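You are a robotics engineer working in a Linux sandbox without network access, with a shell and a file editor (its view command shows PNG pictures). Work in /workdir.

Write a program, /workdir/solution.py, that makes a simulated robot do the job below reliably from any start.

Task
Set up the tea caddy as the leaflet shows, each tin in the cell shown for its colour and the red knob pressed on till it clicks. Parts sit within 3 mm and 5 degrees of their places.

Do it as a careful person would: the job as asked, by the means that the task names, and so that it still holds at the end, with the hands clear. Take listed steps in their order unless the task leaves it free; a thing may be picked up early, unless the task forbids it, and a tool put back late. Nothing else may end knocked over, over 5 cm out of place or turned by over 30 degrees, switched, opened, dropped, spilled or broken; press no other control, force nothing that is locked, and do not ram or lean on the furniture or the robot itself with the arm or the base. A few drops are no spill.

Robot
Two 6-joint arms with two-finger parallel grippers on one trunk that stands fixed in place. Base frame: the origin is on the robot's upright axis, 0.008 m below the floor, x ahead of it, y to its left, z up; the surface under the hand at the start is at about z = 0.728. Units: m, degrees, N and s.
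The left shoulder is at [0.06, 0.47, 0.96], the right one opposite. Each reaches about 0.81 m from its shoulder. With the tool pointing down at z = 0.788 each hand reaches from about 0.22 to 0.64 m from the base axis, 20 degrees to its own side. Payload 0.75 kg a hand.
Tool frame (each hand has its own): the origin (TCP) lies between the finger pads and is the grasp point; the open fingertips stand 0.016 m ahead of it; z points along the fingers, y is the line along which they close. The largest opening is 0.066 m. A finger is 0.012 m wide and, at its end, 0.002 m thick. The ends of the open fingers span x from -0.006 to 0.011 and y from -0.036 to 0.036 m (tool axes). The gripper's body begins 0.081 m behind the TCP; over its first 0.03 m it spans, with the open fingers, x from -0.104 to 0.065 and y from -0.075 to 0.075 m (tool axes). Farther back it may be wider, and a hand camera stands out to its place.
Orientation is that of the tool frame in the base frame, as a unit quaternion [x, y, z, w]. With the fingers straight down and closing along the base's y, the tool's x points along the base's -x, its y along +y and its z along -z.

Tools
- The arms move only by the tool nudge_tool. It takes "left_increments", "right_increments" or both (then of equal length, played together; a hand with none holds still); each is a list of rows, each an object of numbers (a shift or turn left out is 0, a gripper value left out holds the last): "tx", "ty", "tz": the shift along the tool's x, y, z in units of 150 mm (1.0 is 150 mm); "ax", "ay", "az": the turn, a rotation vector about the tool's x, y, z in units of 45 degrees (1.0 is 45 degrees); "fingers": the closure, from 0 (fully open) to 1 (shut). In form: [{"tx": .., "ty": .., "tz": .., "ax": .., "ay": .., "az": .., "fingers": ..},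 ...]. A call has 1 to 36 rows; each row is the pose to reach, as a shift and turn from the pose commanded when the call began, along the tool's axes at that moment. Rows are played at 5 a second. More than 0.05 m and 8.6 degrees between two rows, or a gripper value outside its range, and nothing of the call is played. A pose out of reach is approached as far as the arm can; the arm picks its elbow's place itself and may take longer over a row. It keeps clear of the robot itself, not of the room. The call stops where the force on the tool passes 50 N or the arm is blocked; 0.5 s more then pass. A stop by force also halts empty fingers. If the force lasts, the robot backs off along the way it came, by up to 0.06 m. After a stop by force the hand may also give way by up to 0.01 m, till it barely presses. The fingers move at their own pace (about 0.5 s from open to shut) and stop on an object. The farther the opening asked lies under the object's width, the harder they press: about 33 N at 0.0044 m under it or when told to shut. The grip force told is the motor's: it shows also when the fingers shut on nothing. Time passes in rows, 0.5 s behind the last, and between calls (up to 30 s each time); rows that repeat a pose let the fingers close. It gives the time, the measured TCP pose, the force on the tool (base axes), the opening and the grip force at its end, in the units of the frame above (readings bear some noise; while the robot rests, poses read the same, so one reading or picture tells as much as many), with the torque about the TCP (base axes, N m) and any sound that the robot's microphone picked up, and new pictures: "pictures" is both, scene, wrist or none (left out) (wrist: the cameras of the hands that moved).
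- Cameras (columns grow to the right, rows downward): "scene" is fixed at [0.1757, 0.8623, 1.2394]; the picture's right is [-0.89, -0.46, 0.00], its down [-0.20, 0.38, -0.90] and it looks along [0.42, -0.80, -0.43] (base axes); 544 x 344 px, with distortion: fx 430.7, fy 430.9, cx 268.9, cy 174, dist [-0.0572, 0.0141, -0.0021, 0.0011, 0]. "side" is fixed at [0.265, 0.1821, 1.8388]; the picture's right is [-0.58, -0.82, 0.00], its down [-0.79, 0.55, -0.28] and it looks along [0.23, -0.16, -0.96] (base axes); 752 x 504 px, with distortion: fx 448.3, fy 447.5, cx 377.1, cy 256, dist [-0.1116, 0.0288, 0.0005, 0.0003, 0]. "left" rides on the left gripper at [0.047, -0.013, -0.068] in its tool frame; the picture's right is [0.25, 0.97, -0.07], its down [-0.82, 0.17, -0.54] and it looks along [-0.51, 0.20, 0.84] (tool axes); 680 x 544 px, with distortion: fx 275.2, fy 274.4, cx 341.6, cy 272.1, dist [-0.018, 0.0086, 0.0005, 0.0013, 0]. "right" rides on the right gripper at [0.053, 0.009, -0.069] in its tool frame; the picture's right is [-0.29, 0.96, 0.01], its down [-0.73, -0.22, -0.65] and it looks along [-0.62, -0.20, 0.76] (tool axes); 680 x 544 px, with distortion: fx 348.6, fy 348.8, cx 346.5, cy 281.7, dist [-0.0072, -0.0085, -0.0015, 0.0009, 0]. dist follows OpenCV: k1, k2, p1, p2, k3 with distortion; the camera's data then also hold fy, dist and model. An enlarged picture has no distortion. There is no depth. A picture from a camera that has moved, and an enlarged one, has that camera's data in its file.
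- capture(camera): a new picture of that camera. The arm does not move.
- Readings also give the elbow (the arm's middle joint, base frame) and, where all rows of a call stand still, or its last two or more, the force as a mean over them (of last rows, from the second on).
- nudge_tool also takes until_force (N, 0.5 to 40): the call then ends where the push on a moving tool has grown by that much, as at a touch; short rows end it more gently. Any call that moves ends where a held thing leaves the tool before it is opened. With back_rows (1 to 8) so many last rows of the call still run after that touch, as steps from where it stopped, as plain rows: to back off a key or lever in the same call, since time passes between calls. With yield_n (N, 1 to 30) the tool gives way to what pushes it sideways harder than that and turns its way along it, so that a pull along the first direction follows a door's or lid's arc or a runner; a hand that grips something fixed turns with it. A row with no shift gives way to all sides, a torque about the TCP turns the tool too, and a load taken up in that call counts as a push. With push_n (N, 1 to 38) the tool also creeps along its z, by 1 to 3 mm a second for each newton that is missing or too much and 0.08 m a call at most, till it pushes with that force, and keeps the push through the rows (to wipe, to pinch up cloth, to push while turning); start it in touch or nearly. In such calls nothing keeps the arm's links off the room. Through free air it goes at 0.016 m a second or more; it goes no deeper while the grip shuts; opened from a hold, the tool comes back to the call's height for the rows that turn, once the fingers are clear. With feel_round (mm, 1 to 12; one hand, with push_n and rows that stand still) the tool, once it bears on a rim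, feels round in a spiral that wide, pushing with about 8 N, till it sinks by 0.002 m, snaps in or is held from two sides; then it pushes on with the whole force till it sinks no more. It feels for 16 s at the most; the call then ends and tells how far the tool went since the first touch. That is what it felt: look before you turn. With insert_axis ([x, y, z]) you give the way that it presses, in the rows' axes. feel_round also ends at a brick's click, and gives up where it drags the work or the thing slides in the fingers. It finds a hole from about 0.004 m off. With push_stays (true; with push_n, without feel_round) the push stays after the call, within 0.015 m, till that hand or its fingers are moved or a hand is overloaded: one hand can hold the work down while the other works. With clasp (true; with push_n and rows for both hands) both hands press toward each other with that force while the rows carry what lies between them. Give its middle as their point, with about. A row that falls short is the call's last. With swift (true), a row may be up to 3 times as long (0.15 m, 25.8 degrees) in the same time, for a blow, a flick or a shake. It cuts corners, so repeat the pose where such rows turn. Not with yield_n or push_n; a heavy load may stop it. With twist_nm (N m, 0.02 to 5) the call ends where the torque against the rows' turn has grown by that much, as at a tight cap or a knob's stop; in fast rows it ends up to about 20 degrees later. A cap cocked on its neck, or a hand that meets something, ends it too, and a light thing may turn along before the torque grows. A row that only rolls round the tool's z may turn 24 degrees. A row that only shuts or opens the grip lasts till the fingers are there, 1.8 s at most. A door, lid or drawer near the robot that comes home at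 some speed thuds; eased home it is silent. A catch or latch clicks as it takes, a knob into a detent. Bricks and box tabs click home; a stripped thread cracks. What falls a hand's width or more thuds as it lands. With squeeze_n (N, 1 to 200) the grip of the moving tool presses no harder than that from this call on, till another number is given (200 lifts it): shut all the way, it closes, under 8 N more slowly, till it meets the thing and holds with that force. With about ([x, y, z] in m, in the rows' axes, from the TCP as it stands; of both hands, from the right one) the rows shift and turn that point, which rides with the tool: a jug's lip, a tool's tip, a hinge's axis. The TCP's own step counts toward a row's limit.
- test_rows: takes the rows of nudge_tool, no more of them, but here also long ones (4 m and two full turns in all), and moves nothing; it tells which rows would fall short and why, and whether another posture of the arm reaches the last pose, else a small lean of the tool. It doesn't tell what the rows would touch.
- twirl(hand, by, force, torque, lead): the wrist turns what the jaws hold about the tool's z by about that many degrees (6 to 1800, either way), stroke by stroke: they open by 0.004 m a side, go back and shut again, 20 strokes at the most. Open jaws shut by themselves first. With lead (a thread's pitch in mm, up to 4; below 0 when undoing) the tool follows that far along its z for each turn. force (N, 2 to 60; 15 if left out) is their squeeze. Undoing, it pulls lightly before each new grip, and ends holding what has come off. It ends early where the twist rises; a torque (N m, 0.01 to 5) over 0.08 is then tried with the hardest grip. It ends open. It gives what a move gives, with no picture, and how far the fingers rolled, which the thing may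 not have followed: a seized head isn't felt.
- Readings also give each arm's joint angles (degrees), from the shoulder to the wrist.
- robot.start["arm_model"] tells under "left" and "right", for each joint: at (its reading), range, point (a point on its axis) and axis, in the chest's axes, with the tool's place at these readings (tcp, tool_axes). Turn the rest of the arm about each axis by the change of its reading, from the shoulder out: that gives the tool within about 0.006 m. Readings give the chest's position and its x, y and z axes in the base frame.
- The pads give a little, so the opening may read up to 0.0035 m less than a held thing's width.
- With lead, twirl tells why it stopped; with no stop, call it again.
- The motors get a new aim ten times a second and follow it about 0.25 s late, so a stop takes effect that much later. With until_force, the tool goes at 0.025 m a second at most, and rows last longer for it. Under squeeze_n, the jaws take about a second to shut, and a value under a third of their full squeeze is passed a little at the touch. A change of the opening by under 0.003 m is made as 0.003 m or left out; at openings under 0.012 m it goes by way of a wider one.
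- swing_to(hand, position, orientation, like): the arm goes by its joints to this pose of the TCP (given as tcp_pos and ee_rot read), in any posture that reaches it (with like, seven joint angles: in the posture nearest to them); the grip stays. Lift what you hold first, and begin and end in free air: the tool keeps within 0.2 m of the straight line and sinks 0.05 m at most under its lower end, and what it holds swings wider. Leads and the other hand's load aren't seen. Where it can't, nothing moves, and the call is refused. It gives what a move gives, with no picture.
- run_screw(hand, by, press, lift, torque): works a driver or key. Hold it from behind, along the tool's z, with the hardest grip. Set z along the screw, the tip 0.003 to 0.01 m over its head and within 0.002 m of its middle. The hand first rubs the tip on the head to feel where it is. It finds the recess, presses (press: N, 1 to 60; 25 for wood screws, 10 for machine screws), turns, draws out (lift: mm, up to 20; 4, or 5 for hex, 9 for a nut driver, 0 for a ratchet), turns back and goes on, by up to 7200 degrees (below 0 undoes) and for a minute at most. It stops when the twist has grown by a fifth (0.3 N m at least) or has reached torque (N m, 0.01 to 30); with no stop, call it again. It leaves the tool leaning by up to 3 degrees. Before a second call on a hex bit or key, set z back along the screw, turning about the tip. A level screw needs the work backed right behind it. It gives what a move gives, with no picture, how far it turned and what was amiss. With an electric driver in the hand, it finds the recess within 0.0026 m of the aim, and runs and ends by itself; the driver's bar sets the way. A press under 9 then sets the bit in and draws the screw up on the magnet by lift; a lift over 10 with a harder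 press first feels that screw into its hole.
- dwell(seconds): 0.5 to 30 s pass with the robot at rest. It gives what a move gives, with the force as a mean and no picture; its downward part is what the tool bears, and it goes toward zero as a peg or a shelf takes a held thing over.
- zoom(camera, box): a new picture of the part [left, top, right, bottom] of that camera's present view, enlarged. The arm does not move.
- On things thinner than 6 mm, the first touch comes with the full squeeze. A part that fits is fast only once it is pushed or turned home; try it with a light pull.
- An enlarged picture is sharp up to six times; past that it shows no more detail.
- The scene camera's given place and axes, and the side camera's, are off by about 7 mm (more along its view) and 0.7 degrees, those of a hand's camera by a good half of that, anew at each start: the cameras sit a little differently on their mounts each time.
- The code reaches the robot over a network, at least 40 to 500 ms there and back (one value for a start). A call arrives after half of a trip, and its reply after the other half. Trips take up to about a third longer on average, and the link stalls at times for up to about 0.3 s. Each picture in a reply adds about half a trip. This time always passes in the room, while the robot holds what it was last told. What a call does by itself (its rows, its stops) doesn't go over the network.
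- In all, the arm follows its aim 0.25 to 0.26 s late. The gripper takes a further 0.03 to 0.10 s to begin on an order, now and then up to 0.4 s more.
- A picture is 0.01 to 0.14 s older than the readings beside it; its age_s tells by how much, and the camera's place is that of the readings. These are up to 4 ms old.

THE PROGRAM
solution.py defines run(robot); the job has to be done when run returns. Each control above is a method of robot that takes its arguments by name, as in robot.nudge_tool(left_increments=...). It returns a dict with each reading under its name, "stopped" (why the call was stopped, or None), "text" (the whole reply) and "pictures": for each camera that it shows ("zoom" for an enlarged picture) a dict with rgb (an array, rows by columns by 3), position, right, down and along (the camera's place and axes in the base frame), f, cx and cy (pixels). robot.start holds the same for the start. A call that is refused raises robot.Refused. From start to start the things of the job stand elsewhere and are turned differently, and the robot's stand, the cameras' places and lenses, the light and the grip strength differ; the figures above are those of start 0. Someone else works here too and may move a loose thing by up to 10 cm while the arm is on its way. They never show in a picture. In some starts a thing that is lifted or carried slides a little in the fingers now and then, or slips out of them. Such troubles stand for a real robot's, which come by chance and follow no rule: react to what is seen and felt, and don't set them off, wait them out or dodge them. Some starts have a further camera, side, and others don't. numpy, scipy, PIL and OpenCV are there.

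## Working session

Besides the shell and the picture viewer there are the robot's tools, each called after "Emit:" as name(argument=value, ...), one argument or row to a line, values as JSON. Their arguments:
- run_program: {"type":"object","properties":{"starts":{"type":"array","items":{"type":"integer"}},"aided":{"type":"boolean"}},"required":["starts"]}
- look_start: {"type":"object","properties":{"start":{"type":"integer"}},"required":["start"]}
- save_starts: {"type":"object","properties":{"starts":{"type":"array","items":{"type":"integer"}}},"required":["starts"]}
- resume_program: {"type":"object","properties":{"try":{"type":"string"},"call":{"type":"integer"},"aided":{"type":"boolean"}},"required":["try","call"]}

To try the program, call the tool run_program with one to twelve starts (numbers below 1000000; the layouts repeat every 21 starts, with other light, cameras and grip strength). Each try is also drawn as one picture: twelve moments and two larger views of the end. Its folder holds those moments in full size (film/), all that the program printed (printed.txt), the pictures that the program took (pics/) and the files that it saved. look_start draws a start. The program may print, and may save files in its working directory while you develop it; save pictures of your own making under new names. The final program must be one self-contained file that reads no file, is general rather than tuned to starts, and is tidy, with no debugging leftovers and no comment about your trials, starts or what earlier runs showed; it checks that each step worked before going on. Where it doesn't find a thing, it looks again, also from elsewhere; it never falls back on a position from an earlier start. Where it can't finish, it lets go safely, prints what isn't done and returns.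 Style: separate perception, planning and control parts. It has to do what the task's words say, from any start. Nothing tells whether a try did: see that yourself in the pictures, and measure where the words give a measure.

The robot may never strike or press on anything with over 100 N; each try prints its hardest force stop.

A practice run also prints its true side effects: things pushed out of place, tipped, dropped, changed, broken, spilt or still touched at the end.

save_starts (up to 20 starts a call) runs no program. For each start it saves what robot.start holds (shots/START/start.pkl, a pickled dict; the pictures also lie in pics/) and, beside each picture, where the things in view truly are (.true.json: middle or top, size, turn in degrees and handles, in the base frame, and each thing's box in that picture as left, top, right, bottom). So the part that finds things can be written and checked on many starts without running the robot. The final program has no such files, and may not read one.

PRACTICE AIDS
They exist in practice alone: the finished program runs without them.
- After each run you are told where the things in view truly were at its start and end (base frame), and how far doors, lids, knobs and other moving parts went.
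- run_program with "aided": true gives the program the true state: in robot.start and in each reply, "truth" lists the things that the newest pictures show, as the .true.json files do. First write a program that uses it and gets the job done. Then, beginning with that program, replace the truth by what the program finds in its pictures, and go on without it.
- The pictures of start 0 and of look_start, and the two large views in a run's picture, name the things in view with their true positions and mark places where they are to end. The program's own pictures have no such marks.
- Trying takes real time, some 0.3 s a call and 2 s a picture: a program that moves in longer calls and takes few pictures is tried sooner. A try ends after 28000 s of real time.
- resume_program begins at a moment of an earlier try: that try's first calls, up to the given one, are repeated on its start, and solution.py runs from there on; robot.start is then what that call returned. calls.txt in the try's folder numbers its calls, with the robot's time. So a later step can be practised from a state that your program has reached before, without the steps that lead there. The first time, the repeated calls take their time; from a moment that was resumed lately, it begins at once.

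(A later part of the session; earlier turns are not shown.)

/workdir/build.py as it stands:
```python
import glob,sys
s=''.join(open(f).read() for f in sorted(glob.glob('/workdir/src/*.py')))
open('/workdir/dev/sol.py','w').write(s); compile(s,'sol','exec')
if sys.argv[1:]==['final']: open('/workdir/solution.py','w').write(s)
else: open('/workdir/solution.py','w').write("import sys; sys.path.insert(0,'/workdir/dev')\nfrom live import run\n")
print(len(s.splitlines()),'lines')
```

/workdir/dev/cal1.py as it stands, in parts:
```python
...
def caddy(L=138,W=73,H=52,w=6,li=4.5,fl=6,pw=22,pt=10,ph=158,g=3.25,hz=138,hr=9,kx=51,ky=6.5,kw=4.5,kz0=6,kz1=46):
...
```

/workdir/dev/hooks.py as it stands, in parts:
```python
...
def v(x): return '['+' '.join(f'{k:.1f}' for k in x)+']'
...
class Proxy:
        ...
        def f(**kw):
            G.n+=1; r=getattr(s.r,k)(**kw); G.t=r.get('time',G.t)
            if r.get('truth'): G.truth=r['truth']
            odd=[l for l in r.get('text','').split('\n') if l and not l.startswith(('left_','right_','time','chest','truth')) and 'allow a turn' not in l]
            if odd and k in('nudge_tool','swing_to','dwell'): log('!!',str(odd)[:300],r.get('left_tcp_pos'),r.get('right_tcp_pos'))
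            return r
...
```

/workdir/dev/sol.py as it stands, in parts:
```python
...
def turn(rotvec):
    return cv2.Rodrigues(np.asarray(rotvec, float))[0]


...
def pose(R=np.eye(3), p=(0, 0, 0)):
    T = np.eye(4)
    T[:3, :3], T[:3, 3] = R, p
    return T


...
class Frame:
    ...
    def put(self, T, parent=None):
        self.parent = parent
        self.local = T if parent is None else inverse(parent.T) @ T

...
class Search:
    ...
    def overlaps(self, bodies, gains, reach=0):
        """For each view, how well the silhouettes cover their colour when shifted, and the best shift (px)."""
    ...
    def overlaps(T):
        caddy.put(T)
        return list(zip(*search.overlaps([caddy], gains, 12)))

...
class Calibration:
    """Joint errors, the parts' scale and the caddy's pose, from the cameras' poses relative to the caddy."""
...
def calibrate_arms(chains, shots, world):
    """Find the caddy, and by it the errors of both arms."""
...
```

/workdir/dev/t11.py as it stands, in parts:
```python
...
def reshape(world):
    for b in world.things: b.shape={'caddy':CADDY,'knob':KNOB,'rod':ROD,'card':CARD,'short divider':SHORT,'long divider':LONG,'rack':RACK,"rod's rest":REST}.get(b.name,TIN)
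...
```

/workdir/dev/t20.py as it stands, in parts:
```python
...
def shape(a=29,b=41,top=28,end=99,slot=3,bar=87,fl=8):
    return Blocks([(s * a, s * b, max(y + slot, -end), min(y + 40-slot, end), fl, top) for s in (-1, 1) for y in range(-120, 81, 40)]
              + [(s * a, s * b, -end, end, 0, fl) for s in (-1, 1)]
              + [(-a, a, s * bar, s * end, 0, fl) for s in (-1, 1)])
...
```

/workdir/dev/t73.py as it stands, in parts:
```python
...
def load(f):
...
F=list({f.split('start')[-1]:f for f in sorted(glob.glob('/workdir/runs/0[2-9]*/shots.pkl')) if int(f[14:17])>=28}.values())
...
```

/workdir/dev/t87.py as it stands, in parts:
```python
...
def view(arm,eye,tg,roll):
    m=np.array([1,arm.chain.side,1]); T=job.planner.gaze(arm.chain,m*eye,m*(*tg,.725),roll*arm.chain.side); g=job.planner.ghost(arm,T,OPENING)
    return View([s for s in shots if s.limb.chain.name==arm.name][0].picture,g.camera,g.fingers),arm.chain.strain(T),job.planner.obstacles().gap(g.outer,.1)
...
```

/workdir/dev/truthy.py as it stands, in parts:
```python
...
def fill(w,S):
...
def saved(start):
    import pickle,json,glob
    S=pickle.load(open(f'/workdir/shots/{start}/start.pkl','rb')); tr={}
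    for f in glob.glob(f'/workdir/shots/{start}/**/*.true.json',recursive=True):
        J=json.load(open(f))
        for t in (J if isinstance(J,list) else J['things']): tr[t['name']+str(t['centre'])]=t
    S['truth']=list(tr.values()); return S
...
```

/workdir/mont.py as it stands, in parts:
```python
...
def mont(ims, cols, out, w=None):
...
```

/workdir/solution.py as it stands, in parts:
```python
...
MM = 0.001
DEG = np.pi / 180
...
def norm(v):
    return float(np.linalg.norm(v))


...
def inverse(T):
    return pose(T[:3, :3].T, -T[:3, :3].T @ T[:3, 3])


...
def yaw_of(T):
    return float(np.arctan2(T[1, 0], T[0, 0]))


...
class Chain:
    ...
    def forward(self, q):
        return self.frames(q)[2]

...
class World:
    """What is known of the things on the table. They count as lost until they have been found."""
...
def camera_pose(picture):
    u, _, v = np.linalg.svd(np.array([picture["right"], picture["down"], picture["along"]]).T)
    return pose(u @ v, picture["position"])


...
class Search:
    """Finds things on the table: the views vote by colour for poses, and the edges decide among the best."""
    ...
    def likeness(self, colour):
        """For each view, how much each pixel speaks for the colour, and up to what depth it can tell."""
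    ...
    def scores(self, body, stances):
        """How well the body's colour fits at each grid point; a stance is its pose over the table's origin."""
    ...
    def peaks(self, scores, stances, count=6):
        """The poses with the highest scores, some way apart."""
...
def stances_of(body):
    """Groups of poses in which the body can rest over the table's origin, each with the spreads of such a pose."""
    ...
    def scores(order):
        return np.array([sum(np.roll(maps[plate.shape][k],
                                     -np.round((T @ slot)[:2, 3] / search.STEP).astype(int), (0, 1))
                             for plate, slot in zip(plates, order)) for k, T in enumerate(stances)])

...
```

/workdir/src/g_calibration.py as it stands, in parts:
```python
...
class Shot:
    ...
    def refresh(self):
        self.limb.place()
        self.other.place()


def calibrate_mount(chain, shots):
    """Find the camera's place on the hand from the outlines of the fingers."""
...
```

```bash
cd /workdir && sed -n 1,315p src/f_finding.py
```

```text
# =============================================================================
# Perception: finding the things, and reading the leaflet
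# =============================================================================

# For each colour, the ranges of log(red / green), log(green / blue) and log(brightness / the table's).
LIT = (-1.2, 9)
TONES = {
    "oak": ((0.26, 0.44), (0.38, 0.8), LIT), "birch": ((0.1, 0.19), (0.19, 0.34), LIT),
    "blue": ((-0.2, 0.15), (-1.6, -0.6), LIT), "red": ((0.78, 1.5), (-0.25, 0.6), LIT),
    "orange": ((0.56, 0.8), (0.4, 1.4), LIT), "yellow": ((0.05, 0.28), (0.85, 2.0), LIT),
    "green": ((-0.9, -0.4), (0.42, 0.95), LIT), "teal": ((-1.4, -0.6), (-0.12, 0.1), LIT),
    "purple": ((0.33, 0.75), (-1.2, -0.55), LIT), "white": ((0.01, 0.02), (0.02, 0.03), (0.2, 9)),
    "black": ((-0.01, 0), (-0.06, -0.02), (-9, -0.35)), "grey": ((0, 0), (0, 0), (-9, -0.45)),
}
CLEARLY, FAIRLY, FAINTLY = 0.8, 0.6, 0.35   # how well a thing's edges fit the pictures
LYING = pose(turn(Y * np.pi / 2))


def resemblance(tones, colour):
    """How much each tone looks like the colour, from 0 to 1."""
    softness = 0.07 + 0.05 * norm(CHROMA[colour])
    misfit = (tones - np.clip(tones, *np.float32(TONES[colour]).T)) / np.float32([softness, softness, 0.1])
    return np.exp(-(misfit ** 2).sum(-1) / 2)


def pixel_grid(view, step):
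    return np.stack(np.meshgrid(*(np.arange(n // step) * step + (step - 1) / 2 for n in view.size)), -1)


def tones_of(view, world):
    """The picture's chroma and brightness, balanced on the table top."""
    rgb = cv2.GaussianBlur(view.rgb, (3, 3), 0)
    tones = np.dstack([chroma(rgb), np.log(rgb.max(2) + np.float32(6))])
    pixels, eye = pixel_grid(view, 12).reshape(-1, 2), view.camera.p
    rays = view.rays(pixels)
    spots = eye + rays * (eye[2] - world.table) / np.maximum(-rays[:, 2:], 1e-3)
    bare = ((np.abs(spots[:, :2] - (0.48, 0)) < (0.25, 0.55)).all(1)
            & (first_hits(eye, spots, world.known + view.masks)[1] < 0))
    columns, rows = pixels[bare if bare.sum() > 30 else ...].astype(int).T
    return tones - np.median(tones[rows, columns], axis=0) + np.float32([*CHROMA["table"], 0])


def probes_of(body, stance, count=48):
    """Points in the body's upper part, and points close beside it, in its own frame."""
    shape = body.shape
    placed = apply(stance, shape.vertices)
    lo, hi = placed.min(0) - (0.016, 0.016, 0), placed.max(0) + (0.016, 0.016, 0)
    lo[2] = hi[2] - (4 * MM if shape is TIN and stance[2, 2] > 0.5 else 0.7 * (hi[2] - lo[2]))
    points = np.random.default_rng(0).uniform(lo, hi, (3000, 3))
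    beside = (hull_planes(placed[:, :2]) @ np.c_[points[:, :2], np.ones(len(points))].T).max(0)
    points = apply(inverse(stance), points)
    return [body.scale * points[chosen][:count]
            for chosen in (shape.distance(points) < 0, np.abs(beside - 0.01) < 0.005)]


class Search:
    """Finds things on the table: the views vote by colour for poses, and the edges decide among the best."""

    STEP = 6 * MM

    def __init__(self, views, world, middle=(0.52, 0), reach=(0.34, 0.66)):
        self.views, self.world = views, world
        self.tones = [cv2.resize(tones_of(view, world), None, fx=1 / 4, fy=1 / 4, interpolation=cv2.INTER_AREA)
                      for view in views]
        self.rays = [view.rays(pixel_grid(view, 4).reshape(-1, 2)) for view in views]
        self.depths = [np.where(self._paper(*seen), 0, np.inf) for seen in zip(views, self.tones, self.rays)]
        self.behind = [np.full(len(rays), "", "U8") for rays in self.rays]
        spans = [np.arange(m - r - 0.12, m + r + 0.12, self.STEP) for m, r in zip(middle, reach)]
        self.grid = np.stack(np.meshgrid(*spans, indexing="ij"), -1)
        self.allowed = (np.abs(self.grid - middle[:2]) < reach).all(-1) & over_table(self.grid)
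        self.levels = {}
        self.cover([world.trunk], masks=True)

    def _paper(self, view, tones, rays):
        """The white areas that are too large for a tin, with what is printed on them."""
        white = (resemblance(tones, "white") > 0.3).astype(np.uint8)
        labels = cv2.connectedComponents(white)[1]
        depth = (view.camera.p[2] - self.world.table) / np.maximum(-rays[:, 2], 0.2)
        large = np.bincount(labels.ravel(), (4 * depth / view.focal[0]) ** 2) > 0.02
        return cv2.morphologyEx(white * large[labels], cv2.MORPH_CLOSE, np.ones((13, 13))).ravel() > 0

    def cover(self, bodies, masks=False):
        """Note for each pixel how far away these bodies are, and their colour."""
        for view, rays, depth, behind in zip(self.views, self.rays, self.depths, self.behind):
            shown = [*bodies, *view.masks * masks]
            distance, index = first_hits(view.camera.p, view.camera.p + rays, shown)
            nearer = distance < depth
            depth[nearer], behind[nearer] = distance[nearer], np.array([b.colour for b in shown])[index[nearer]]

    def likeness(self, colour):
        """For each view, how much each pixel speaks for the colour, and up to what depth it can tell."""
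        for tones, depth, behind in zip(self.tones, self.depths, self.behind):
            tones, depth = tones.reshape(-1, 3), depth.copy()
            likeness = resemblance(tones, colour)
            for known in set(behind) - {""}:
                there = behind == known
                likeness[there] *= likeness[there] > resemblance(tones[there], known)
                if norm(np.subtract(CHROMA[known], CHROMA[colour])) < 0.1:
                    depth[there] = 0
            yield likeness, depth

    def sights(self, points):
        """For each view, the pixels of these points and how far away they are."""
        return [(np.where(view.holds(p), (p + 0.5) // 4 @ (1, view.size[0] // 4), 0).astype(np.int16),
                 np.where(view.holds(p), np.linalg.norm(points - view.camera.p, axis=-1), np.inf).astype(np.float16))
                for view in self.views for p in [view.project(points)]]

    @staticmethod
    def votes(likeness, sights):
        """For each point, how many views show it in the colour, and how many show it at all."""
        seen = [(alike[cells], far < depth[cells]) for (alike, depth), (cells, far) in zip(likeness, sights)]
        return sum(alike * free for alike, free in seen), sum(free for _, free in seen)

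    def share(self, likeness, level):
        """The share of the views in which each grid point at this level has the colour."""
        if level not in self.levels:
            height = np.full(self.allowed.shape, self.world.table + (level + 0.5) * self.STEP)
            self.levels[level] = self.sights(np.dstack([self.grid, height]))
        alike, shown = self.votes(likeness, self.levels[level])
        return alike / (1 + shown)

    def scores(self, body, stances):
        """How well the body's colour fits at each grid point; a stance is its pose over the table's origin."""
        share = cache(partial(self.share, list(self.likeness(body.colour))))
        scores = np.zeros((len(stances), *self.allowed.shape), np.float32)
        for probes, weight in zip(probes_of(body, stances[0]), (1, -0.8)):
            for stance, score in zip(stances, scores):
                for x, y, z in apply(stance, probes) / self.STEP:
                    score += weight / len(probes) * np.roll(share(max(int(z), 0)), (-round(x), -round(y)), (0, 1))
        return scores

    def peaks(self, scores, stances, count=6):
        """The poses with the highest scores, some way apart."""
        scores = np.where(self.allowed, scores, -1)
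        for _ in range(count):
            k, *cell = np.unravel_index(np.argmax(scores), scores.shape)
            spot = self.grid[tuple(cell)]
            yield shift((*spot, self.world.table)) @ stances[k]
            scores[:, np.linalg.norm(self.grid - spot, axis=-1) < 30 * MM] = -1
            if scores.max() < 0.08:
                return

    def gains(self, colour, point):
        """For each view, what each pixel is worth to the silhouette of a thing near this point."""
        return [np.float32((likeness - 0.4)
                           * ((depth > norm(point - view.camera.p)) | (depth > 0.1) & (likeness > 0.4)))
                .reshape(view.size[::-1] // 4) for view, (likeness, depth) in zip(self.views, self.likeness(colour))]

    def overlaps(self, bodies, gains, reach=0):
        """For each view, how well the silhouettes cover their colour when shifted, and the best shift (px)."""
        solids = [body.outside(solid) for body in bodies for solid in body.shape.solids]
        points, ends = np.vstack(solids), np.cumsum(list(map(len, solids)))[:-1]
        for view, gain in zip(self.views, gains):
            silhouette = np.zeros(np.add(gain.shape, 2 * reach), np.float32)
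            pixels = np.clip((view.project(points) + 0.5) / 4 + reach, -999, 999).astype(np.int32)
            for part in np.split(pixels, ends):
                cv2.fillConvexPoly(silhouette, cv2.convexHull(part), 1)
            scores = (cv2.matchTemplate(silhouette, gain, cv2.TM_CCORR) if reach
                      else (silhouette * gain).sum(keepdims=True))
            _, score, _, corner = cv2.minMaxLoc(scores)
            yield score, 4.0 * (reach - np.array(corner))

    def coverage(self, body, markers, point):
        """A function that tells for a pose of the body how well the markers' silhouettes cover their colours."""
        gains = {marker.colour: self.gains(marker.colour, point) for marker in markers}

        def score(T):
            body.put(T)
            return sum(score for colour in gains
                       for score, _ in self.overlaps([b for b in markers if b.colour == colour], gains[colour]))

        return score

    @staticmethod
    def polish(body, T, score, freedoms=(0, 1, 5), steps=(12, 12, 6, 3)):
        """Shift and turn the body, on the table unless it has more freedoms, to where the score is best."""
        for step, freedom in itertools.product(steps, freedoms):
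            move = np.eye(6)[freedom] * step * MM * (1 if freedom < 3 else 0.6 / body.shape.radius)
            middle = pose(turn(Z * yaw_of(T @ pose(turn(Z * np.pi / 2)))), apply(T, body.shape.centre * body.scale))
            T = max([middle @ twist(sign * move) @ inverse(middle) @ T for sign in (0, -1, 1)], key=score)
        return T

    def merit(self, body, T, spread):
        """Fit the body, with what it carries, from this pose on; 0 unless its edges are there."""
        group = self.world.group(body)
        body.put(T)
        fit = Fit(list(itertools.product(self.views, group)),
                  [b for b in self.world.things if not b.lost or b in group],
                  {body: spread_about(body, shift(body.middle), spread)}, (1, 0.6, 0.3, 0.1))
        count, share = fit.support()
        return fit.evidence() * (count > 15 and share > 0.35)

    def accept(self, body):
        sunk = max(self.world.table - body.bottom, 0)
        body.put(shift(sunk * Z) @ body.T, self.world.carrier_of(body))
        for b in self.world.group(body):
            b.lost = False
        self.cover(self.world.group(body))

    def tumbled(self, body):
        """Poses for a thing that has come to rest on others: the caddy tilted, or a part in any way."""
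        likeness = list(self.likeness(body.colour))
        cloud = np.array([np.maximum(self.share(likeness, level) - 0.4, 0) * self.allowed for level in range(26)])
        cloud = gaussian_filter(cloud, 0.35 * body.shape.radius / self.STEP, mode="constant")
        level, *cell = np.unravel_index(np.argmax(cloud), cloud.shape)
        point = np.r_[self.grid[tuple(cell)], self.world.table + (level + 0.5) * self.STEP]
        score = self.coverage(body, [body], point)
        turns = Rotation.random(400, 0)
        if body.shape is CADDY:
            turns = Rotation.from_rotvec(0.2 * turns.as_rotvec()) * Rotation.from_rotvec(-Z * np.pi / 2)
        poses = [pose(R, point) @ shift(-body.shape.centre * body.scale) for R in turns.as_matrix()]
        for count, steps in ((16, (24, 12)), (6, (24, 12, 12, 6)), (3, (12, 6, 6, 3, 3))):
            poses = [self.polish(body, T, score, range(6), steps) for T in sorted(poses, key=score)[-count:]]
        return [T for T in poses if score(T) > 0]

    def guesses(self, body):
        """Batches of poses, their spreads and the lead that they need: on the table, then in a seat or anywhere."""
        def on_table(stances, spread):
            scores = self.scores(body, stances) * self.allowed
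            for T in self.peaks(scores, stances) if scores.max() > 0.08 else ():
                if body.shape not in (TIN, KNOB):
                    T = self.polish(body, T, self.coverage(body, [body], apply(T, body.shape.centre)))
                yield T, spread

        seats = [(T, spreads((3, 3, 1), 0.5)) for T in self.world.vacancies(body)]
        for batch in itertools.zip_longest(*itertools.starmap(on_table, stances_of(body))):
            yield 1.02, filter(None, batch)
        if body.shape is not RACK:
            yield 1.1, seats + [(T, spreads(4, 5)) for T in self.tumbled(body)]

    def locate(self, body, least):
        """Take the best of the guesses; one that is clearly right and on the table ends the search."""
        def weigh(T, spread):
            merit = self.merit(body, T, spread) * plausibility(self.views, self.world, body, body.T)
            alike, shown = self.votes(likeness, self.sights(body.outside(body.shape.core)))
            return merit * min(4 * alike.sum() / (1 + shown.sum()), 1)

        before, best, most, likeness = body.T, None, 0, list(self.likeness(body.colour))
        for margin, batch in self.guesses(body):
            least = max(least, margin * most)
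            for guess, spread in batch:
                for T in [guess] if body.shape in (CADDY, RACK) else [guess, body.flipped(guess)]:
                    merit = weigh(T, spread)
                    if merit > max(1.02 * most, least):
                        best, most = body.T, merit
            if (most > (CLEARLY if body.shape in (TIN, KNOB) else 1.5 * CLEARLY)
                    and not self.world.carrier_of(body.copy_at(best))):
                break
        if most and body.shape is CARD:
            best = max((best, body.flipped(best)), key=lambda T: self.heading(body.copy_at(T)) + 2 * (T is best))
        body.put(best if most else before)
        if most:
            self.accept(body)

    def heading(self, card):
        """Above 0 where the views show lettering across the card's top, and below 0 where they show it blank."""
        rows = np.array([[(x, 0, z * CARD_HEIGHT) for x in range(-36, 37, 4)] for z in (0.74, 0.79, 0.84, 0.89)])
        points, total = card.outside(rows * MM), 0
        for view in self.views:
            pixels = view.project(points)
            free = first_hits(view.camera.p, np.vstack(points), self.world.known + view.masks)[0] > 1
            shown = view.holds(pixels) & free.reshape(len(rows), -1)
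            steps = np.abs(np.diff(np.log(view.colours(pixels).min(2) + 20.0)))
            facing = abs(unit(card.middle - view.camera.p) @ card.T[:3, 1])
            total += (facing > 0.3) * facing * (np.minimum(steps, 0.4) - 0.1)[shown[:, 1:] & shown[:, :-1]].sum()
        return total


def bore_sign(views, knob, scene):
    """Up to 1 where the views show the knob's dark bore in its place, down to -1 where they show that face blank."""
    points = knob.outside([[turn(Z * k * np.pi / 4) @ (radius, 0, -0.3) * MM for k in range(8)] for radius in (2, 10)])
    total, weight = 0, 0.2
    for view in views:
        facing, pixels = unit(knob.p - view.camera.p) @ knob.T[:3, 2], view.project(points)
        if (facing > 0.25 and view.holds(pixels).all()
                and first_hits(view.camera.p, np.vstack(points), scene + view.masks)[0].min() > 1):
            bore, face = np.log(view.colours(pixels)[..., 0] + 10.0)
            total += facing * np.clip((np.percentile(face, 25) - np.median(bore)) / 0.2 - 1, -1, 1)
            weight += facing
    return total / weight


def plausibility(views, world, body, T):
    """Things seldom stand on their heads, and they neither float nor reach into the table or into one another."""
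    ghost = body.copy_at(T)
    skin, core = ghost.outside(body.shape.skin), ghost.outside(body.shape.core)
    others = [other for other in world.known if other is not body]
    gaps = {other: min(other.distance(skin).min(), ghost.distance(other.outside(other.shape.skin)).min())
            for other in others}
    gaps[world.rest] = max(gaps.get(world.rest, 1) - 20 * MM, 0)   # its place is known only roughly
    gap = min(skin[:, 2].min() - world.table, 0 if len(world.missing) > 1 else 1, *gaps.values())
    overlap = sum(np.mean(other.distance(core) < 0) for other in others if other is not world.rest)
    way_up = (0.85 if T[2, 2] < -0.9 else 1) + (0.35 * bore_sign(views, ghost, others) if body.shape is KNOB else 0)
    return np.interp(abs(gap) / MM, (5, 14), (1, 0.5)) * np.interp(overlap, (0.15, 0.5), (1, 0)) * way_up


def stances_of(body):
    """Groups of poses in which the body can rest over the table's origin, each with the spreads of such a pose."""
    def turned(T, rise=0.0, step=5, middle=0.0, span=180):
        T = shift((rise * MM * Z - apply(T, body.shape.centre) * (1, 1, 0)) * body.scale) @ T
        return [pose(turn(Z * (middle + yaw * DEG))) @ T for yaw in range(-span, span, step)]

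    level, round_, askew = spreads((5, 5, 1), (0.1, 0.1, 3)), spreads((5, 5, 1), (0.1, 0.1, 0)), spreads(6, 4)
    if body.shape in (TIN, KNOB):
        radius = TIN_RADIUS if body.shape is TIN else KNOB_RADIUS
        return [([pose()], round_), (turned(LYING, radius, 15), spreads((5, 5, 1), (0.5, 0.5, 8)))]
    if body.shape is ROD:
        return [(turned(LYING, rise, 4), askew) for rise in (ROD_AXIS - 3, 11)]
    if body.shape in (SHORT, LONG, CARD):
        return [(turned(pose(turn(X * np.pi / 2)), PLATE / 2), level), (turned(pose(), span=90), askew)]
    return [(turned(pose(), middle=yaw_of(body.T), span=90), level)]
```

```bash
cd /workdir && cat dev/hooks.py && cat dev/t73.py && cat dev/t77.py && cat dev/ed.py
```

```text
import sys,pickle,glob,time,traceback,functools
import sol; from truthy import *
sys.path.insert(0,'/workdir'); from mont import mont
np.set_printoptions(suppress=True,linewidth=200,precision=1)
_l=open('/workdir/dev/lib.py').read(); exec(_l[_l.index('def draw'):])
class G: forces=[]; n=0; t=0; log=None; truth=None; pics=True; dump=False; job=None
def log(*a): print(f'{G.n} {G.t:.0f}s',*a,file=G.log,flush=True)
def v(x): return '['+' '.join(f'{k:.1f}' for k in x)+']'
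U=spreads(1,1)
class Proxy:
    def __init__(s,r): s.r=r; s.start=r.start; s.Refused=r.Refused
    def __getattr__(s,k):
        if k.startswith('__'): raise AttributeError(k)
        def f(**kw):
            G.n+=1; r=getattr(s.r,k)(**kw); G.t=r.get('time',G.t)
            if r.get('truth'): G.truth=r['truth']
            odd=[l for l in r.get('text','').split('\n') if l and not l.startswith(('left_','right_','time','chest','truth')) and 'allow a turn' not in l]
            if odd and k in('nudge_tool','swing_to','dwell'): log('!!',str(odd)[:300],r.get('left_tcp_pos'),r.get('right_tcp_pos'))
            return r
        return f
    def __reduce__(s): return (int,())
def wrapm(cls,name,after=None,before=None):
    f=getattr(cls,name)
    @functools.wraps(f)
    def g(self,*a,**k):
        c=before(self,*a,**k) if before else None
        r=f(self,*a,**k)
        if after: after(self,r,c,*a,**k)
        return r
    setattr(cls,name,g)
def a_play(rig,r,c,aims,widths=None,**k):
    who=[f.name for f in traceback.extract_stack()[:-2] if f.name not in('g','follow')][-1]
    for a in aims: log('   .',who,a.name[0],len(aims[a]),v(a.tool.p/MM),'over',v((a.chain.forward(a.aim)-a.chain.forward(a.neutral(a.q)))[:3,3]/MM),'w',round(a.width/MM,1),'F',v(rig.reply[a.name+'_force']))
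wrapm(Rig,'play',a_play)
def a_settle(rig,r,n,arm,goal,within=0,points=PINCH,*a,**k): log('  settle',G.n-n,v(np.reshape(apply(arm.tool.T,points)-apply(goal,points),(-1,3)).mean(0)/MM),v(difference(goal,arm.tool.T)[3:]/DEG))
wrapm(Rig,'settle',a_settle,lambda *a,**k:G.n)
def a_feed(rig,r,n,arm,goal,way,point=PINCH,*a,**k): log('  feed',G.n-n,v((apply(arm.tool.T,point)-apply(goal,point))/MM))
wrapm(Rig,'feed',a_feed,lambda *a,**k:G.n)
def a_fit(eyes,fit,c,views,loose,*a,**k):
    who=[f.name for f in traceback.extract_stack()[:-2] if f.name not in('g','track')][-1]
    log('  fit',who,*[f'| {f.name} {"%d %.2f"%fit.support(f) if f in loose else ""} {v(difference(s,f.local)/U)}' for f,s in zip(fit.frames,fit.starts)])
    if G.dump or G.pics and min(fit.support(b)[1] for b in loose)<.4 and who!='find_in_hand': pickle.dump((views,list(loose),eyes.world),open(f'dump_{G.n:04d}.pkl','wb'))
    if G.pics: mont([draw(x,fit) for x in views],min(len(views),3),f'fit_{G.n:04d}.jpg')
wrapm(Eyes,'fit',a_fit)
def announce(name):
    def before(job,*a,**k): log(name.upper(),*[x.name for x in a if hasattr(x,'name')])
    wrapm(Job,name,None,before)
def checkpoint(job,step):
    pickle.dump((job,step,G.n),open(f'ck_{G.t:.1f}_{G.n}.pkl','wb')); log('CHECKPOINT',step)
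def begin(robot):
    G.log=open('log.txt','w'); P=Proxy(robot); step=0
    if type(robot).__name__=='Mock': G.job=robot.job; G.job.rig.robot=P; G.n=0; return P,G.job,1
    if robot.start.get('time',1)>0:
        for f in sorted(glob.glob(f'/workdir/runs/*/ck_{robot.start["time"]:.1f}_*.pkl'))[::-1]:
            job,step,G.n=pickle.load(open(f,'rb'))
            if norm(np.subtract(job.rig.reply['left_tcp_pos'],robot.start['left_tcp_pos']))<.002: break
        [a.__dict__.setdefault('taken',None) for a in job.arms]; job.rig.robot=job.eyes.robot=P; job.world.trunk.shape=TRUNK
        for b in job.world.things:
            b.shape={'caddy':CADDY,'knob':KNOB,'rod':ROD,'card':CARD,'short divider':SHORT,'long divider':LONG,'rack':RACK,"rod's rest":REST}.get(b.name,TIN)
    else: job=Job(P)
    G.job=job; return P,job,step

import copyreg
_S={id(getattr(sol,n)):n for n in 'CADDY KNOB ROD CARD SHORT LONG RACK REST TIN TRUNK'.split()}
def _shape(n): return getattr(sol,n)
def _red(s): return (_shape,(_S[id(s)],)) if id(s) in _S else object.__reduce_ex__(s,2)
for _c in(Blocks,Turned): copyreg.pickle(_c,_red)
def ck(run,n):
    return pickle.load(open(glob.glob(f'/workdir/runs/{run}/ck_*_{n}.pkl')[0],'rb'))[0]
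def tr(f,*a):
    try: r=f(*a); return getattr(r,'cost',r is not None)
    except Trouble as e: return str(e)
# cache calibrations; collect leaflet lid tones
from hooks import *
from multiprocessing import Pool
import os
def load(f):
    shots=pickle.load(open(f,'rb'))[0]; st=int(f.split('start')[-1].split('/')[0]); tw=fill(World(),saved(st%21)); c=f'/workdir/dev/cal/{st}.pkl'
    chains=list({s.limb.chain.name:s.limb.chain for s in shots}.values()); w=World()
    if not os.path.exists(c):
        for k in chains: k.offsets=k.sag=np.zeros(6)
        calibrate_arms(chains,shots,w); pickle.dump((shots,w.caddy.T,w.caddy.scale),open(c,'wb'))
    shots,T,w.caddy.scale=pickle.load(open(c,'rb')); w.caddy.put(T); w.caddy.lost=False; w.measure()
    A=w.caddy.T@inverse(tw.caddy.T)
    for b in [b for b in tw.things if b.parent is None]: b.put(A@b.T)
    return st,shots,w,tw
F=list({f.split('start')[-1]:f for f in sorted(glob.glob('/workdir/runs/0[2-9]*/shots.pkl')) if int(f[14:17])>=28}.values())
def one(f):
    st,shots,w,tw=load(f); L=[]; _r=sol.resemblance; _l=sol.linear_sum_assignment; last=[None]; C=[]
    def r(t,c):
        if t.shape==(8,3): last[0]=t.copy()
        return _r(t,c)
    def l(m):
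        a=_l(m); C.append(((-m)[a].min(),last[0])); return a
    sol.resemblance,sol.linear_sum_assignment=r,l
    for s in shots:
        C.clear(); o=read_leaflet(s.view,w)
        if o: L.append((o,*max(C,key=lambda c:c[0])))
    sol.resemblance,sol.linear_sum_assignment=_r,_l
    return st,L
if __name__=='__main__':
    R=Pool(2).map(one,F); pickle.dump(R,open('leaf.pkl','wb'))
# regression: calibration + leaflet + finder on all saved surveys
from t73 import *
_m=Search.merit; M=[]
def mm(s,b,T,sp):
    r=_m(s,b,T,sp); M.append((b.name,r,b.middle)); return r
Search.merit=mm
def one(f):
    M.clear(); t0=time.time()
    try: st,shots,w,tw=load(f)
    except Trouble as e: print(f,e,flush=True); return []
    V=[s.view for s in shots]; o=read_leaflet(V,w); find_lost(Search(V,w),w,FAIRLY); out=[]
    err=lambda n,p:min(norm(p-t.middle) for t in tw.things if t.name==n)/MM
    bad=[(b.name,'LOST' if b.lost else round(err(b.name,b.middle))) for b in w.things[1:] if b.lost or err(b.name,b.middle)>8 or b.shape is not ROD and not b.upright]
    if bad or ''.join(c[0] for c in o or '')!='opwbrgyt' or abs(w.scale-tw.scale)>.012: print(st,bad,o and o[0],'%.3f'%(w.scale-tw.scale),flush=True)
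    return [(st,n,r,err(n,p)) for n,r,p in M]
if __name__=='__main__':
    R=sum(Pool(2).map(one,F[-int(sys.argv[1]):],1),[]); pickle.dump(R,open('merits.pkl','wb')); print('END')
import glob
def _f(f,a):
    f='/workdir/'+(f if '.' in f else 'src/'+f+'.py')
    if a not in open(f).read():
        c=[g for g in glob.glob('/workdir/src/*.py') if a in open(g).read()]
        if len(c)==1 and 'src/' in f: return c[0]
        print('!! NOT FOUND',f,repr(a[:70])); return None
    return f
def sub(f,a,b,n=1):
    f=_f(f,a)
    if f: s=open(f).read(); open(f,'w').write(s.replace(a,b) if n==0 else s.replace(a,b,n))
def cut(f,a,b,new=''):
    f=_f(f,a)
    if f:
        s=open(f).read(); i=s.index(a); j=len(s) if b is None else s.find(b,i)
        if j<0: print('!! END NOT FOUND',f,repr(b[:70])); open('/tmp/lost_edit.txt','w').write(new)
        else: open(f,'w').write(s[:i]+new+s[j:])
def app(f,s): open('/workdir/'+f,'a').write(s)
```

```bash
cd /workdir && cat src/g_calibration.py && python3 build.py >/dev/null && cp bak/solution_054.py solution.py && cat > dev/t107.py <<'EOF'
from hooks import *
shots=pickle.load(open('/workdir/runs/058_start18/shots.pkl','rb'))[0][:18]
chains=list({s.limb.chain.name:s.limb.chain for s in shots}.values())
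for c in chains:
    s=[s for s in shots if s.limb.chain is c]; print(c.name,v(c.offsets/DEG))
    c.offsets=c.offsets*0; c.sag=c.sag*0; c.mount=inverse(c.forward(s[0].limb.q))@camera_pose(s[0].picture); calibrate_mount(c,s)
w=World(); tw=fill(World(),saved(18))
for s in shots: s.refresh()
S=Search([s.view for s in shots],w)
ims=[]
for s,t,d,(l,_) in zip(shots,S.tones,S.depths,S.likeness('oak')):
    h,wd=t.shape[:2]
    a=cv2.resize(s.view.rgb,(wd,h),interpolation=cv2.INTER_AREA)
    b=np.dstack([l.reshape(h,wd)*255,l.reshape(h,wd)*255,(d.reshape(h,wd)<1e-6)*255]).astype(np.uint8)
    ims.append(np.hstack([a,b]))
mont(ims,4,'/workdir/v/a.png',450)
st=stances_of(w.caddy)[0][0]
sc=S.scores(w.caddy,st)
for T in S.peaks(sc,st,12):
    cell=np.unravel_index(np.argmin(np.linalg.norm(S.grid-T[:2,3],axis=-1)),S.allowed.shape)
    print(v(T[:3,3]/MM),yaw_of(T)/DEG,sc[:,cell[0],cell[1]].max())
print('true',v(tw.caddy.p/MM),yaw_of(tw.caddy.T)/DEG)
EOF
cd dev && python3 t107.py
```

```text
# =============================================================================
# Perception: calibrating the hand cameras and the joints
# =============================================================================

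def spreads(shifts, turns):
    """Spreads for a fit, from mm and degrees."""
    return np.r_[np.ones(3) * shifts * MM, np.ones(3) * turns * DEG]


class Shot:
    """A hand camera's picture, with both arms as they stood."""

    def __init__(self, picture, arm, other):
        self.picture = picture
        self.limb, self.other = (Limb(a.chain, a.q, a.width) for a in (arm, other))
        self.view = View(picture, self.limb.camera, self.limb.fingers + self.other.bodies)

    def refresh(self):
        self.limb.place()
        self.other.place()


def calibrate_mount(chain, shots):
    """Find the camera's place on the hand from the outlines of the fingers."""
    camera, sights = Frame(chain.mount), []
    for shot in shots:
        fingers = [Body(f.name, f.shape, f.colour, f.local) for f in shot.limb.fingers]
        view = View(shot.picture, camera, fingers)
        sights += [(view, finger) for finger in fingers]
    fit = Fit(sights, [], {camera: spreads((3, 3, 6), 0.25)}, rounds=(1.3, 0.8, 0.4, 0.2, 0.1))
    if fit.support()[1] < 0.4:
        raise Trouble(f"the {chain.name} camera doesn't show its fingers clearly")
    chain.mount = camera.local


class Calibration:
    """Joint errors, the parts' scale and the caddy's pose, from the cameras' poses relative to the caddy."""

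    ARM_SPREADS = np.array([0.7, 0.5, 0.6, 2.5, 2.5, 3.5, 0, 0.6, 1.2, 4, 4, 0, 0.25, 0.25, 0.25]) * DEG

    def __init__(self, chains, caddy):
        self.chains, self.mounts = chains, [chain.mount for chain in chains]
        self.caddy, self.guess = caddy, caddy.T.copy()
        self.sightings, self.state = {}, np.zeros(35)

    def add(self, shot, aside=None):
        """Locate a shot's camera by the caddy's edges. aside: how far (px) the caddy appears from a rough guess."""
        camera, limb, caddy = shot.view.camera, shot.limb, self.caddy
        spread = np.diag(spreads(6, 1.5))
        if aside is not None:
            middle = caddy.at(0, 0, RIM / 2)
            pixel = np.clip(shot.view.project(middle), 0, shot.view.size)
            camera.put(pose(turn(np.cross(*shot.view.rays([pixel + aside, pixel]))) @ camera.T[:3, :3], camera.p),
                       limb.tool)
            spread = spread_about(camera, pose(camera.T[:3, :3], middle), spreads((7, 7, 20), 3))
        fit = Fit([(shot.view, caddy)], [caddy], {camera: spread}, rounds=(1, 0.8, 0.6, 0.3, 0.12, 0.03))
        seen = inverse(caddy.T) @ camera.T
        seen[:3, 3] /= caddy.scale
        shot.refresh()
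        count, share = fit.support()
        if count > 50 and share > 0.5:
            covariance = spread @ fit.covariance @ spread.T + np.diag(spreads(0.3, 0.06) ** 2)
            whiten = np.linalg.cholesky(np.linalg.inv(covariance)).T
            self.sightings[shot] = (limb.chain, limb.q, limb.chain.levers(limb.q), seen, whiten)

    def _adopt(self, x):
        for chain, mount, values in zip(self.chains, self.mounts, x[:30].reshape(2, 15) * self.ARM_SPREADS):
            chain.offsets, chain.sag = values[:6], values[6:12]
            chain.mount = shift(PINCH) @ pose(turn(values[12:])) @ shift(-PINCH) @ mount
        self.caddy.scale = 1 + 0.06 * x[30]
        self.caddy.put(self.guess @ twist(np.r_[0.05 * x[31:34], 0, 0, 0.2 * x[34]]))

    def _misfits(self, x):
        self._adopt(x)
        gaps = [whiten @ difference(self.caddy.T @ pose(seen[:3, :3], self.caddy.scale * seen[:3, 3]),
                                    chain.forward(q + chain.offsets + chain.sag * levers) @ chain.mount)
                for chain, q, levers, seen, whiten in self.sightings.values()]
        return np.concatenate([x] + [gap / (1 + gap @ gap / 30) ** 0.25 for gap in gaps])

    def solve(self):
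        self.state = least_squares(self._misfits, self.state, ftol=1e-3, max_nfev=20).x
        self._adopt(self.state)


def calibrate_arms(chains, shots, world):
    """Find the caddy, and by it the errors of both arms."""
    for shot in shots:
        shot.refresh()
    asides = find_caddy(Search([shot.view for shot in shots], world), world.caddy)
    calibration = Calibration(chains, world.caddy)
    for rough in (True, False, False):
        for shot, aside in zip(shots, asides):
            calibration.add(shot, aside if rough else None)
        calibration.solve()
        for shot in shots:
            shot.refresh()
    if any(sum(shot.limb.chain is chain for shot in calibration.sightings) < 3 for chain in chains):
        raise Trouble("the caddy isn't seen clearly")
    world.caddy.lost = False
    world.measure()
left [0.0 0.0 0.0 0.0 0.0 0.0]
right [0.0 0.0 0.0 0.0 0.0 0.0]
[594.8 -129.0 725.0] -60.00000000000001 0.35392714
[540.1 -6.0 725.0] -90.0 0.33878964
[534.1 23.5 725.0] -85.0 0.33695856
[492.6 -27.5 725.0] -115.0 0.32706434
[564.4 -146.0 725.0] -70.0 0.3225557
[626.6 -94.9 725.0] -35.0 0.32897916
[576.8 -105.0 725.0] -60.00000000000001 0.32658923
[665.0 -95.9 725.0] -10.000000000000002 0.32942763
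[588.8 -165.0 725.0] -60.00000000000001 0.3186419
[638.6 -124.9 725.0] -35.0 0.31610006
[522.3 -28.5 725.0] -105.0 0.30968866
[615.0 -65.2 725.0] -30.000000000000004 0.31741983
true [570.0 31.1 714.0] -91.0
```

View /workdir/v/a.png

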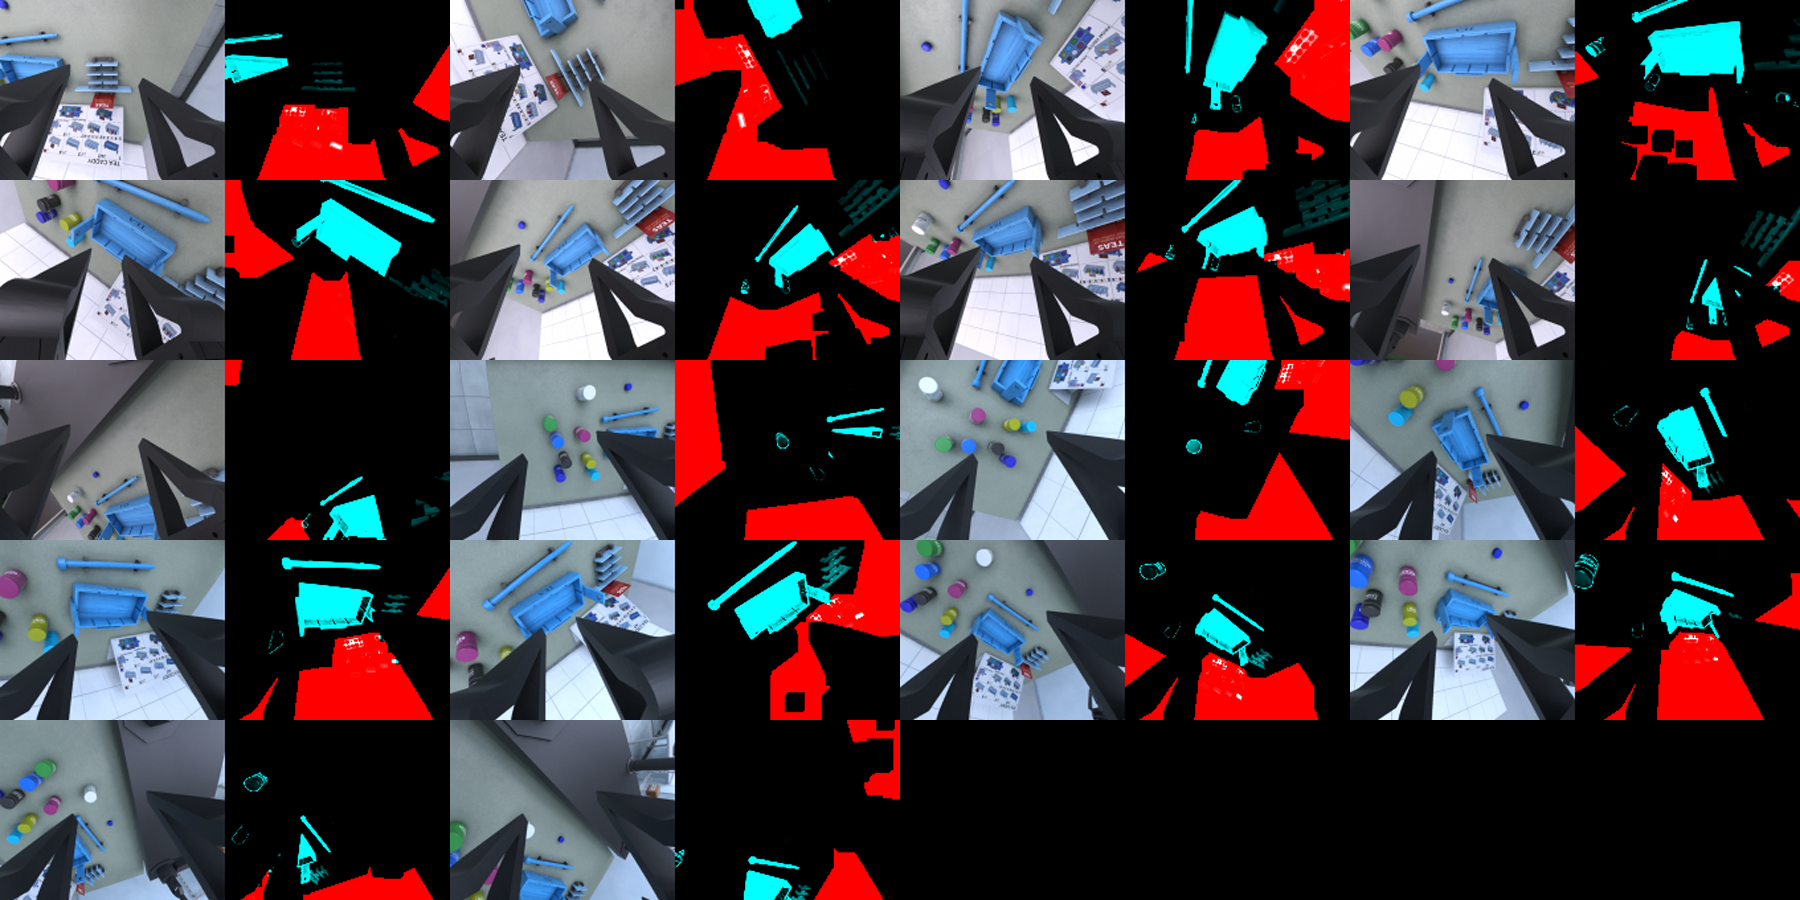

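```bash
cd /workdir && cat > dev/t108.py <<'EOF'
# regression for find_caddy: old vs several peaks
from t73 import *
def variants(S,caddy):
    stances = stances_of(caddy)[0][0]
    peaks = list(S.peaks(S.scores(caddy, stances), stances))
    gains = S.gains(caddy.colour, peaks[0][:3, 3])
    def ov(T):
        caddy.put(T); return sum(s for s,_ in S.overlaps([caddy], gains, 12))
    out=[]
    for P in peaks:
        Ts=[P @ pose(turn(Z * yaw * DEG)) for yaw in range(-40, 41, 4)]; sc=[ov(T) for T in Ts]; k=int(np.argmax(sc)); out.append((sc[k],Ts[k]))
    return out
def one(f):
    shots=pickle.load(open(f,'rb'))[0][:18]; st=int(f.split('start')[-1].split('/')[0]); tw=fill(World(),saved(st%21))
    chains=list({s.limb.chain.name:s.limb.chain for s in shots}.values()); off=[v(c.offsets/DEG) for c in chains]
    for c in chains: c.offsets=c.sag=np.zeros(6)
    for s in shots: s.refresh()
    w=World(); t0=time.time(); o=variants(Search([s.view for s in shots],w),w.caddy)
    e=lambda T:(round(norm((T[:3,3]-tw.caddy.p)[:2])/MM),round(((yaw_of(T)-yaw_of(tw.caddy.T))/DEG+180)%360-180))
    b=max(o,key=lambda x:x[0])
    print(st,'old',e(o[0][1]),'new',e(b[1]),'gain %.2f'%(b[0]/o[0][0]),'%.1fs'%(time.time()-t0),flush=True)
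if __name__=='__main__':
    Pool(2).map(one,F[-int(sys.argv[1]):],1)
EOF
cd dev && python3 -c "
from t73 import *
print(len(F),[f for f in F if f.endswith('start18/shots.pkl')])" && timeout 560 python3 t108.py 400 > t108.out; wc -l t108.out; awk '{print}' t108.out | sort -t'(' -k2 -n -r | head -14; echo; sort -t'(' -k3 -n -r t108.out | head -10
```

```text
119 ['/workdir/runs/058_start18/shots.pkl']
119 t108.out
312 old (155, 3) new (43, -3) gain 1.67 5.9s
7 old (117, 5) new (88, 3) gain 1.14 4.6s
301 old (114, 5) new (45, 11) gain 1.20 5.9s
11 old (90, -1) new (28, -3) gain 1.12 4.6s
271 old (76, 3) new (39, 3) gain 1.04 4.6s
334 old (75, 2) new (16, 4) gain 1.09 6.1s
154 old (71, -3) new (52, 16) gain 1.20 4.7s
280 old (69, 0) new (53, 11) gain 1.33 4.8s
276 old (67, -3) new (37, 0) gain 1.14 4.5s
238 old (66, 1) new (54, 16) gain 1.20 4.6s
133 old (64, -3) new (102, 4) gain 1.15 4.8s
343 old (63, -2) new (52, 11) gain 1.18 5.8s
249 old (56, -3) new (37, -3) gain 1.02 4.6s
165 old (56, 0) new (37, -3) gain 1.02 4.8s

133 old (64, -3) new (102, 4) gain 1.15 4.8s
7 old (117, 5) new (88, 3) gain 1.14 4.6s
352 old (14, 0) new (64, 5) gain 1.04 5.7s
163 old (25, 1) new (61, 0) gain 1.12 4.8s
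238 old (66, 1) new (54, 16) gain 1.20 4.6s
280 old (69, 0) new (53, 11) gain 1.33 4.8s
343 old (63, -2) new (52, 11) gain 1.18 5.8s
154 old (71, -3) new (52, 16) gain 1.20 4.7s
316 old (48, -3) new (49, -2) gain 1.00 5.9s
232 old (48, -3) new (48, -3) gain 1.00 4.7s
```

```bash
cd /workdir && grep "^18 " dev/t108.out; cat > dev/t109.py <<'EOF'
# full calibration, old vs new find_caddy; count sightings after each round
from t73 import *
def make(count,reach):
    def find(search,caddy):
        def overlaps(T):
            caddy.put(T)
            return list(zip(*search.overlaps([caddy], gains, reach)))
        stances = stances_of(caddy)[0][0]
        voted = list(search.peaks(search.scores(caddy, stances), stances,count))
        gains = search.gains(caddy.colour, voted[0][:3, 3])
        poses=[T @ pose(turn(Z * yaw * DEG)) for T in voted for yaw in range(-40, 41, 4)]
        return overlaps(max(poses, key=lambda T: sum(overlaps(T)[0])))[1]
    return find
N=[]
_s=Calibration.solve
def so(c): N.append('%d+%d'%tuple(sum(s.limb.chain is k for s in c.sightings) for k in c.chains)); _s(c)
Calibration.solve=so
def one(f):
    out=[]
    for var in ((1,12),(6,12),(6,20)):
        shots=pickle.load(open(f,'rb'))[0][:18]; st=int(f.split('start')[-1].split('/')[0]); tw=fill(World(),saved(st%21))
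        chains=list({s.limb.chain.name:s.limb.chain for s in shots}.values())
        for c in chains:
            s=[s for s in shots if s.limb.chain is c]
            c.offsets=c.sag=np.zeros(6); c.mount=inverse(c.forward(s[0].limb.q))@camera_pose(s[0].picture); calibrate_mount(c,s)
        w=World(); sol.find_caddy=make(*var); N.clear()
        try: calibrate_arms(chains,shots,w); r='%d'%(norm((w.caddy.p-tw.caddy.p)[:2])/MM)
        except Trouble: r='FAIL'
        out.append(' '.join(N)+' e='+r)
    print(st,' | '.join(out),flush=True)
if __name__=='__main__':
    pick=sys.argv[1].split(',')
    Pool(2).map(one,[f for f in F if pick==['all'] or f.split('start')[-1].split('/')[0] in pick],1)
EOF
cd dev && timeout 570 python3 t109.py 18,312,7,301,11,271,334,154,280,133,352,163,238,343
```

```text
18 old (48, -3) new (48, -3) gain 1.00 6.0s
11 0+5 6+5 6+5 e=11 | 6+5 7+5 7+5 e=11 | 6+5 7+5 7+5 e=11
18 0+0 0+0 0+0 e=FAIL | 6+6 8+6 8+6 e=6 | 6+6 8+6 8+6 e=6
7 4+2 6+5 6+5 e=2 | 6+4 6+5 6+5 e=2 | 6+3 6+5 6+5 e=2
133 5+1 6+5 6+5 e=2 | 4+3 6+5 6+5 e=2 | 4+3 6+5 6+5 e=2
154 5+0 6+5 6+6 e=2 | 4+4 6+6 6+6 e=2 | 5+3 6+6 6+6 e=2
163 3+4 6+6 6+6 e=7 | 2+3 6+6 6+6 e=7 | 2+3 6+6 6+6 e=7
238 5+2 6+7 6+7 e=2 | 3+3 6+7 6+7 e=2 | 3+3 6+7 6+7 e=2
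271 4+4 5+6 5+6 e=6 | 3+3 5+6 5+6 e=6 | 4+3 5+6 5+6 e=6
280 4+1 7+5 7+5 e=1 | 4+5 7+5 7+5 e=1 | 5+5 7+5 7+5 e=1
301 4+1 6+7 7+7 e=1 | 5+4 7+7 7+7 e=2 | 3+3 7+7 7+7 e=2
312 0+1 0+6 6+6 e=5 | 5+5 9+6 9+6 e=6 | 5+5 9+6 9+6 e=6
334 5+6 6+7 6+7 e=7 | 5+6 6+7 6+7 e=7 | 5+6 6+7 6+7 e=7
343 5+2 7+7 7+7 e=3 | 5+6 7+7 7+7 e=3 | 5+6 7+7 7+7 e=3
352 6+4 6+6 6+7 e=6 | 2+4 6+6 6+6 e=6 | 2+4 6+6 6+6 e=6
```

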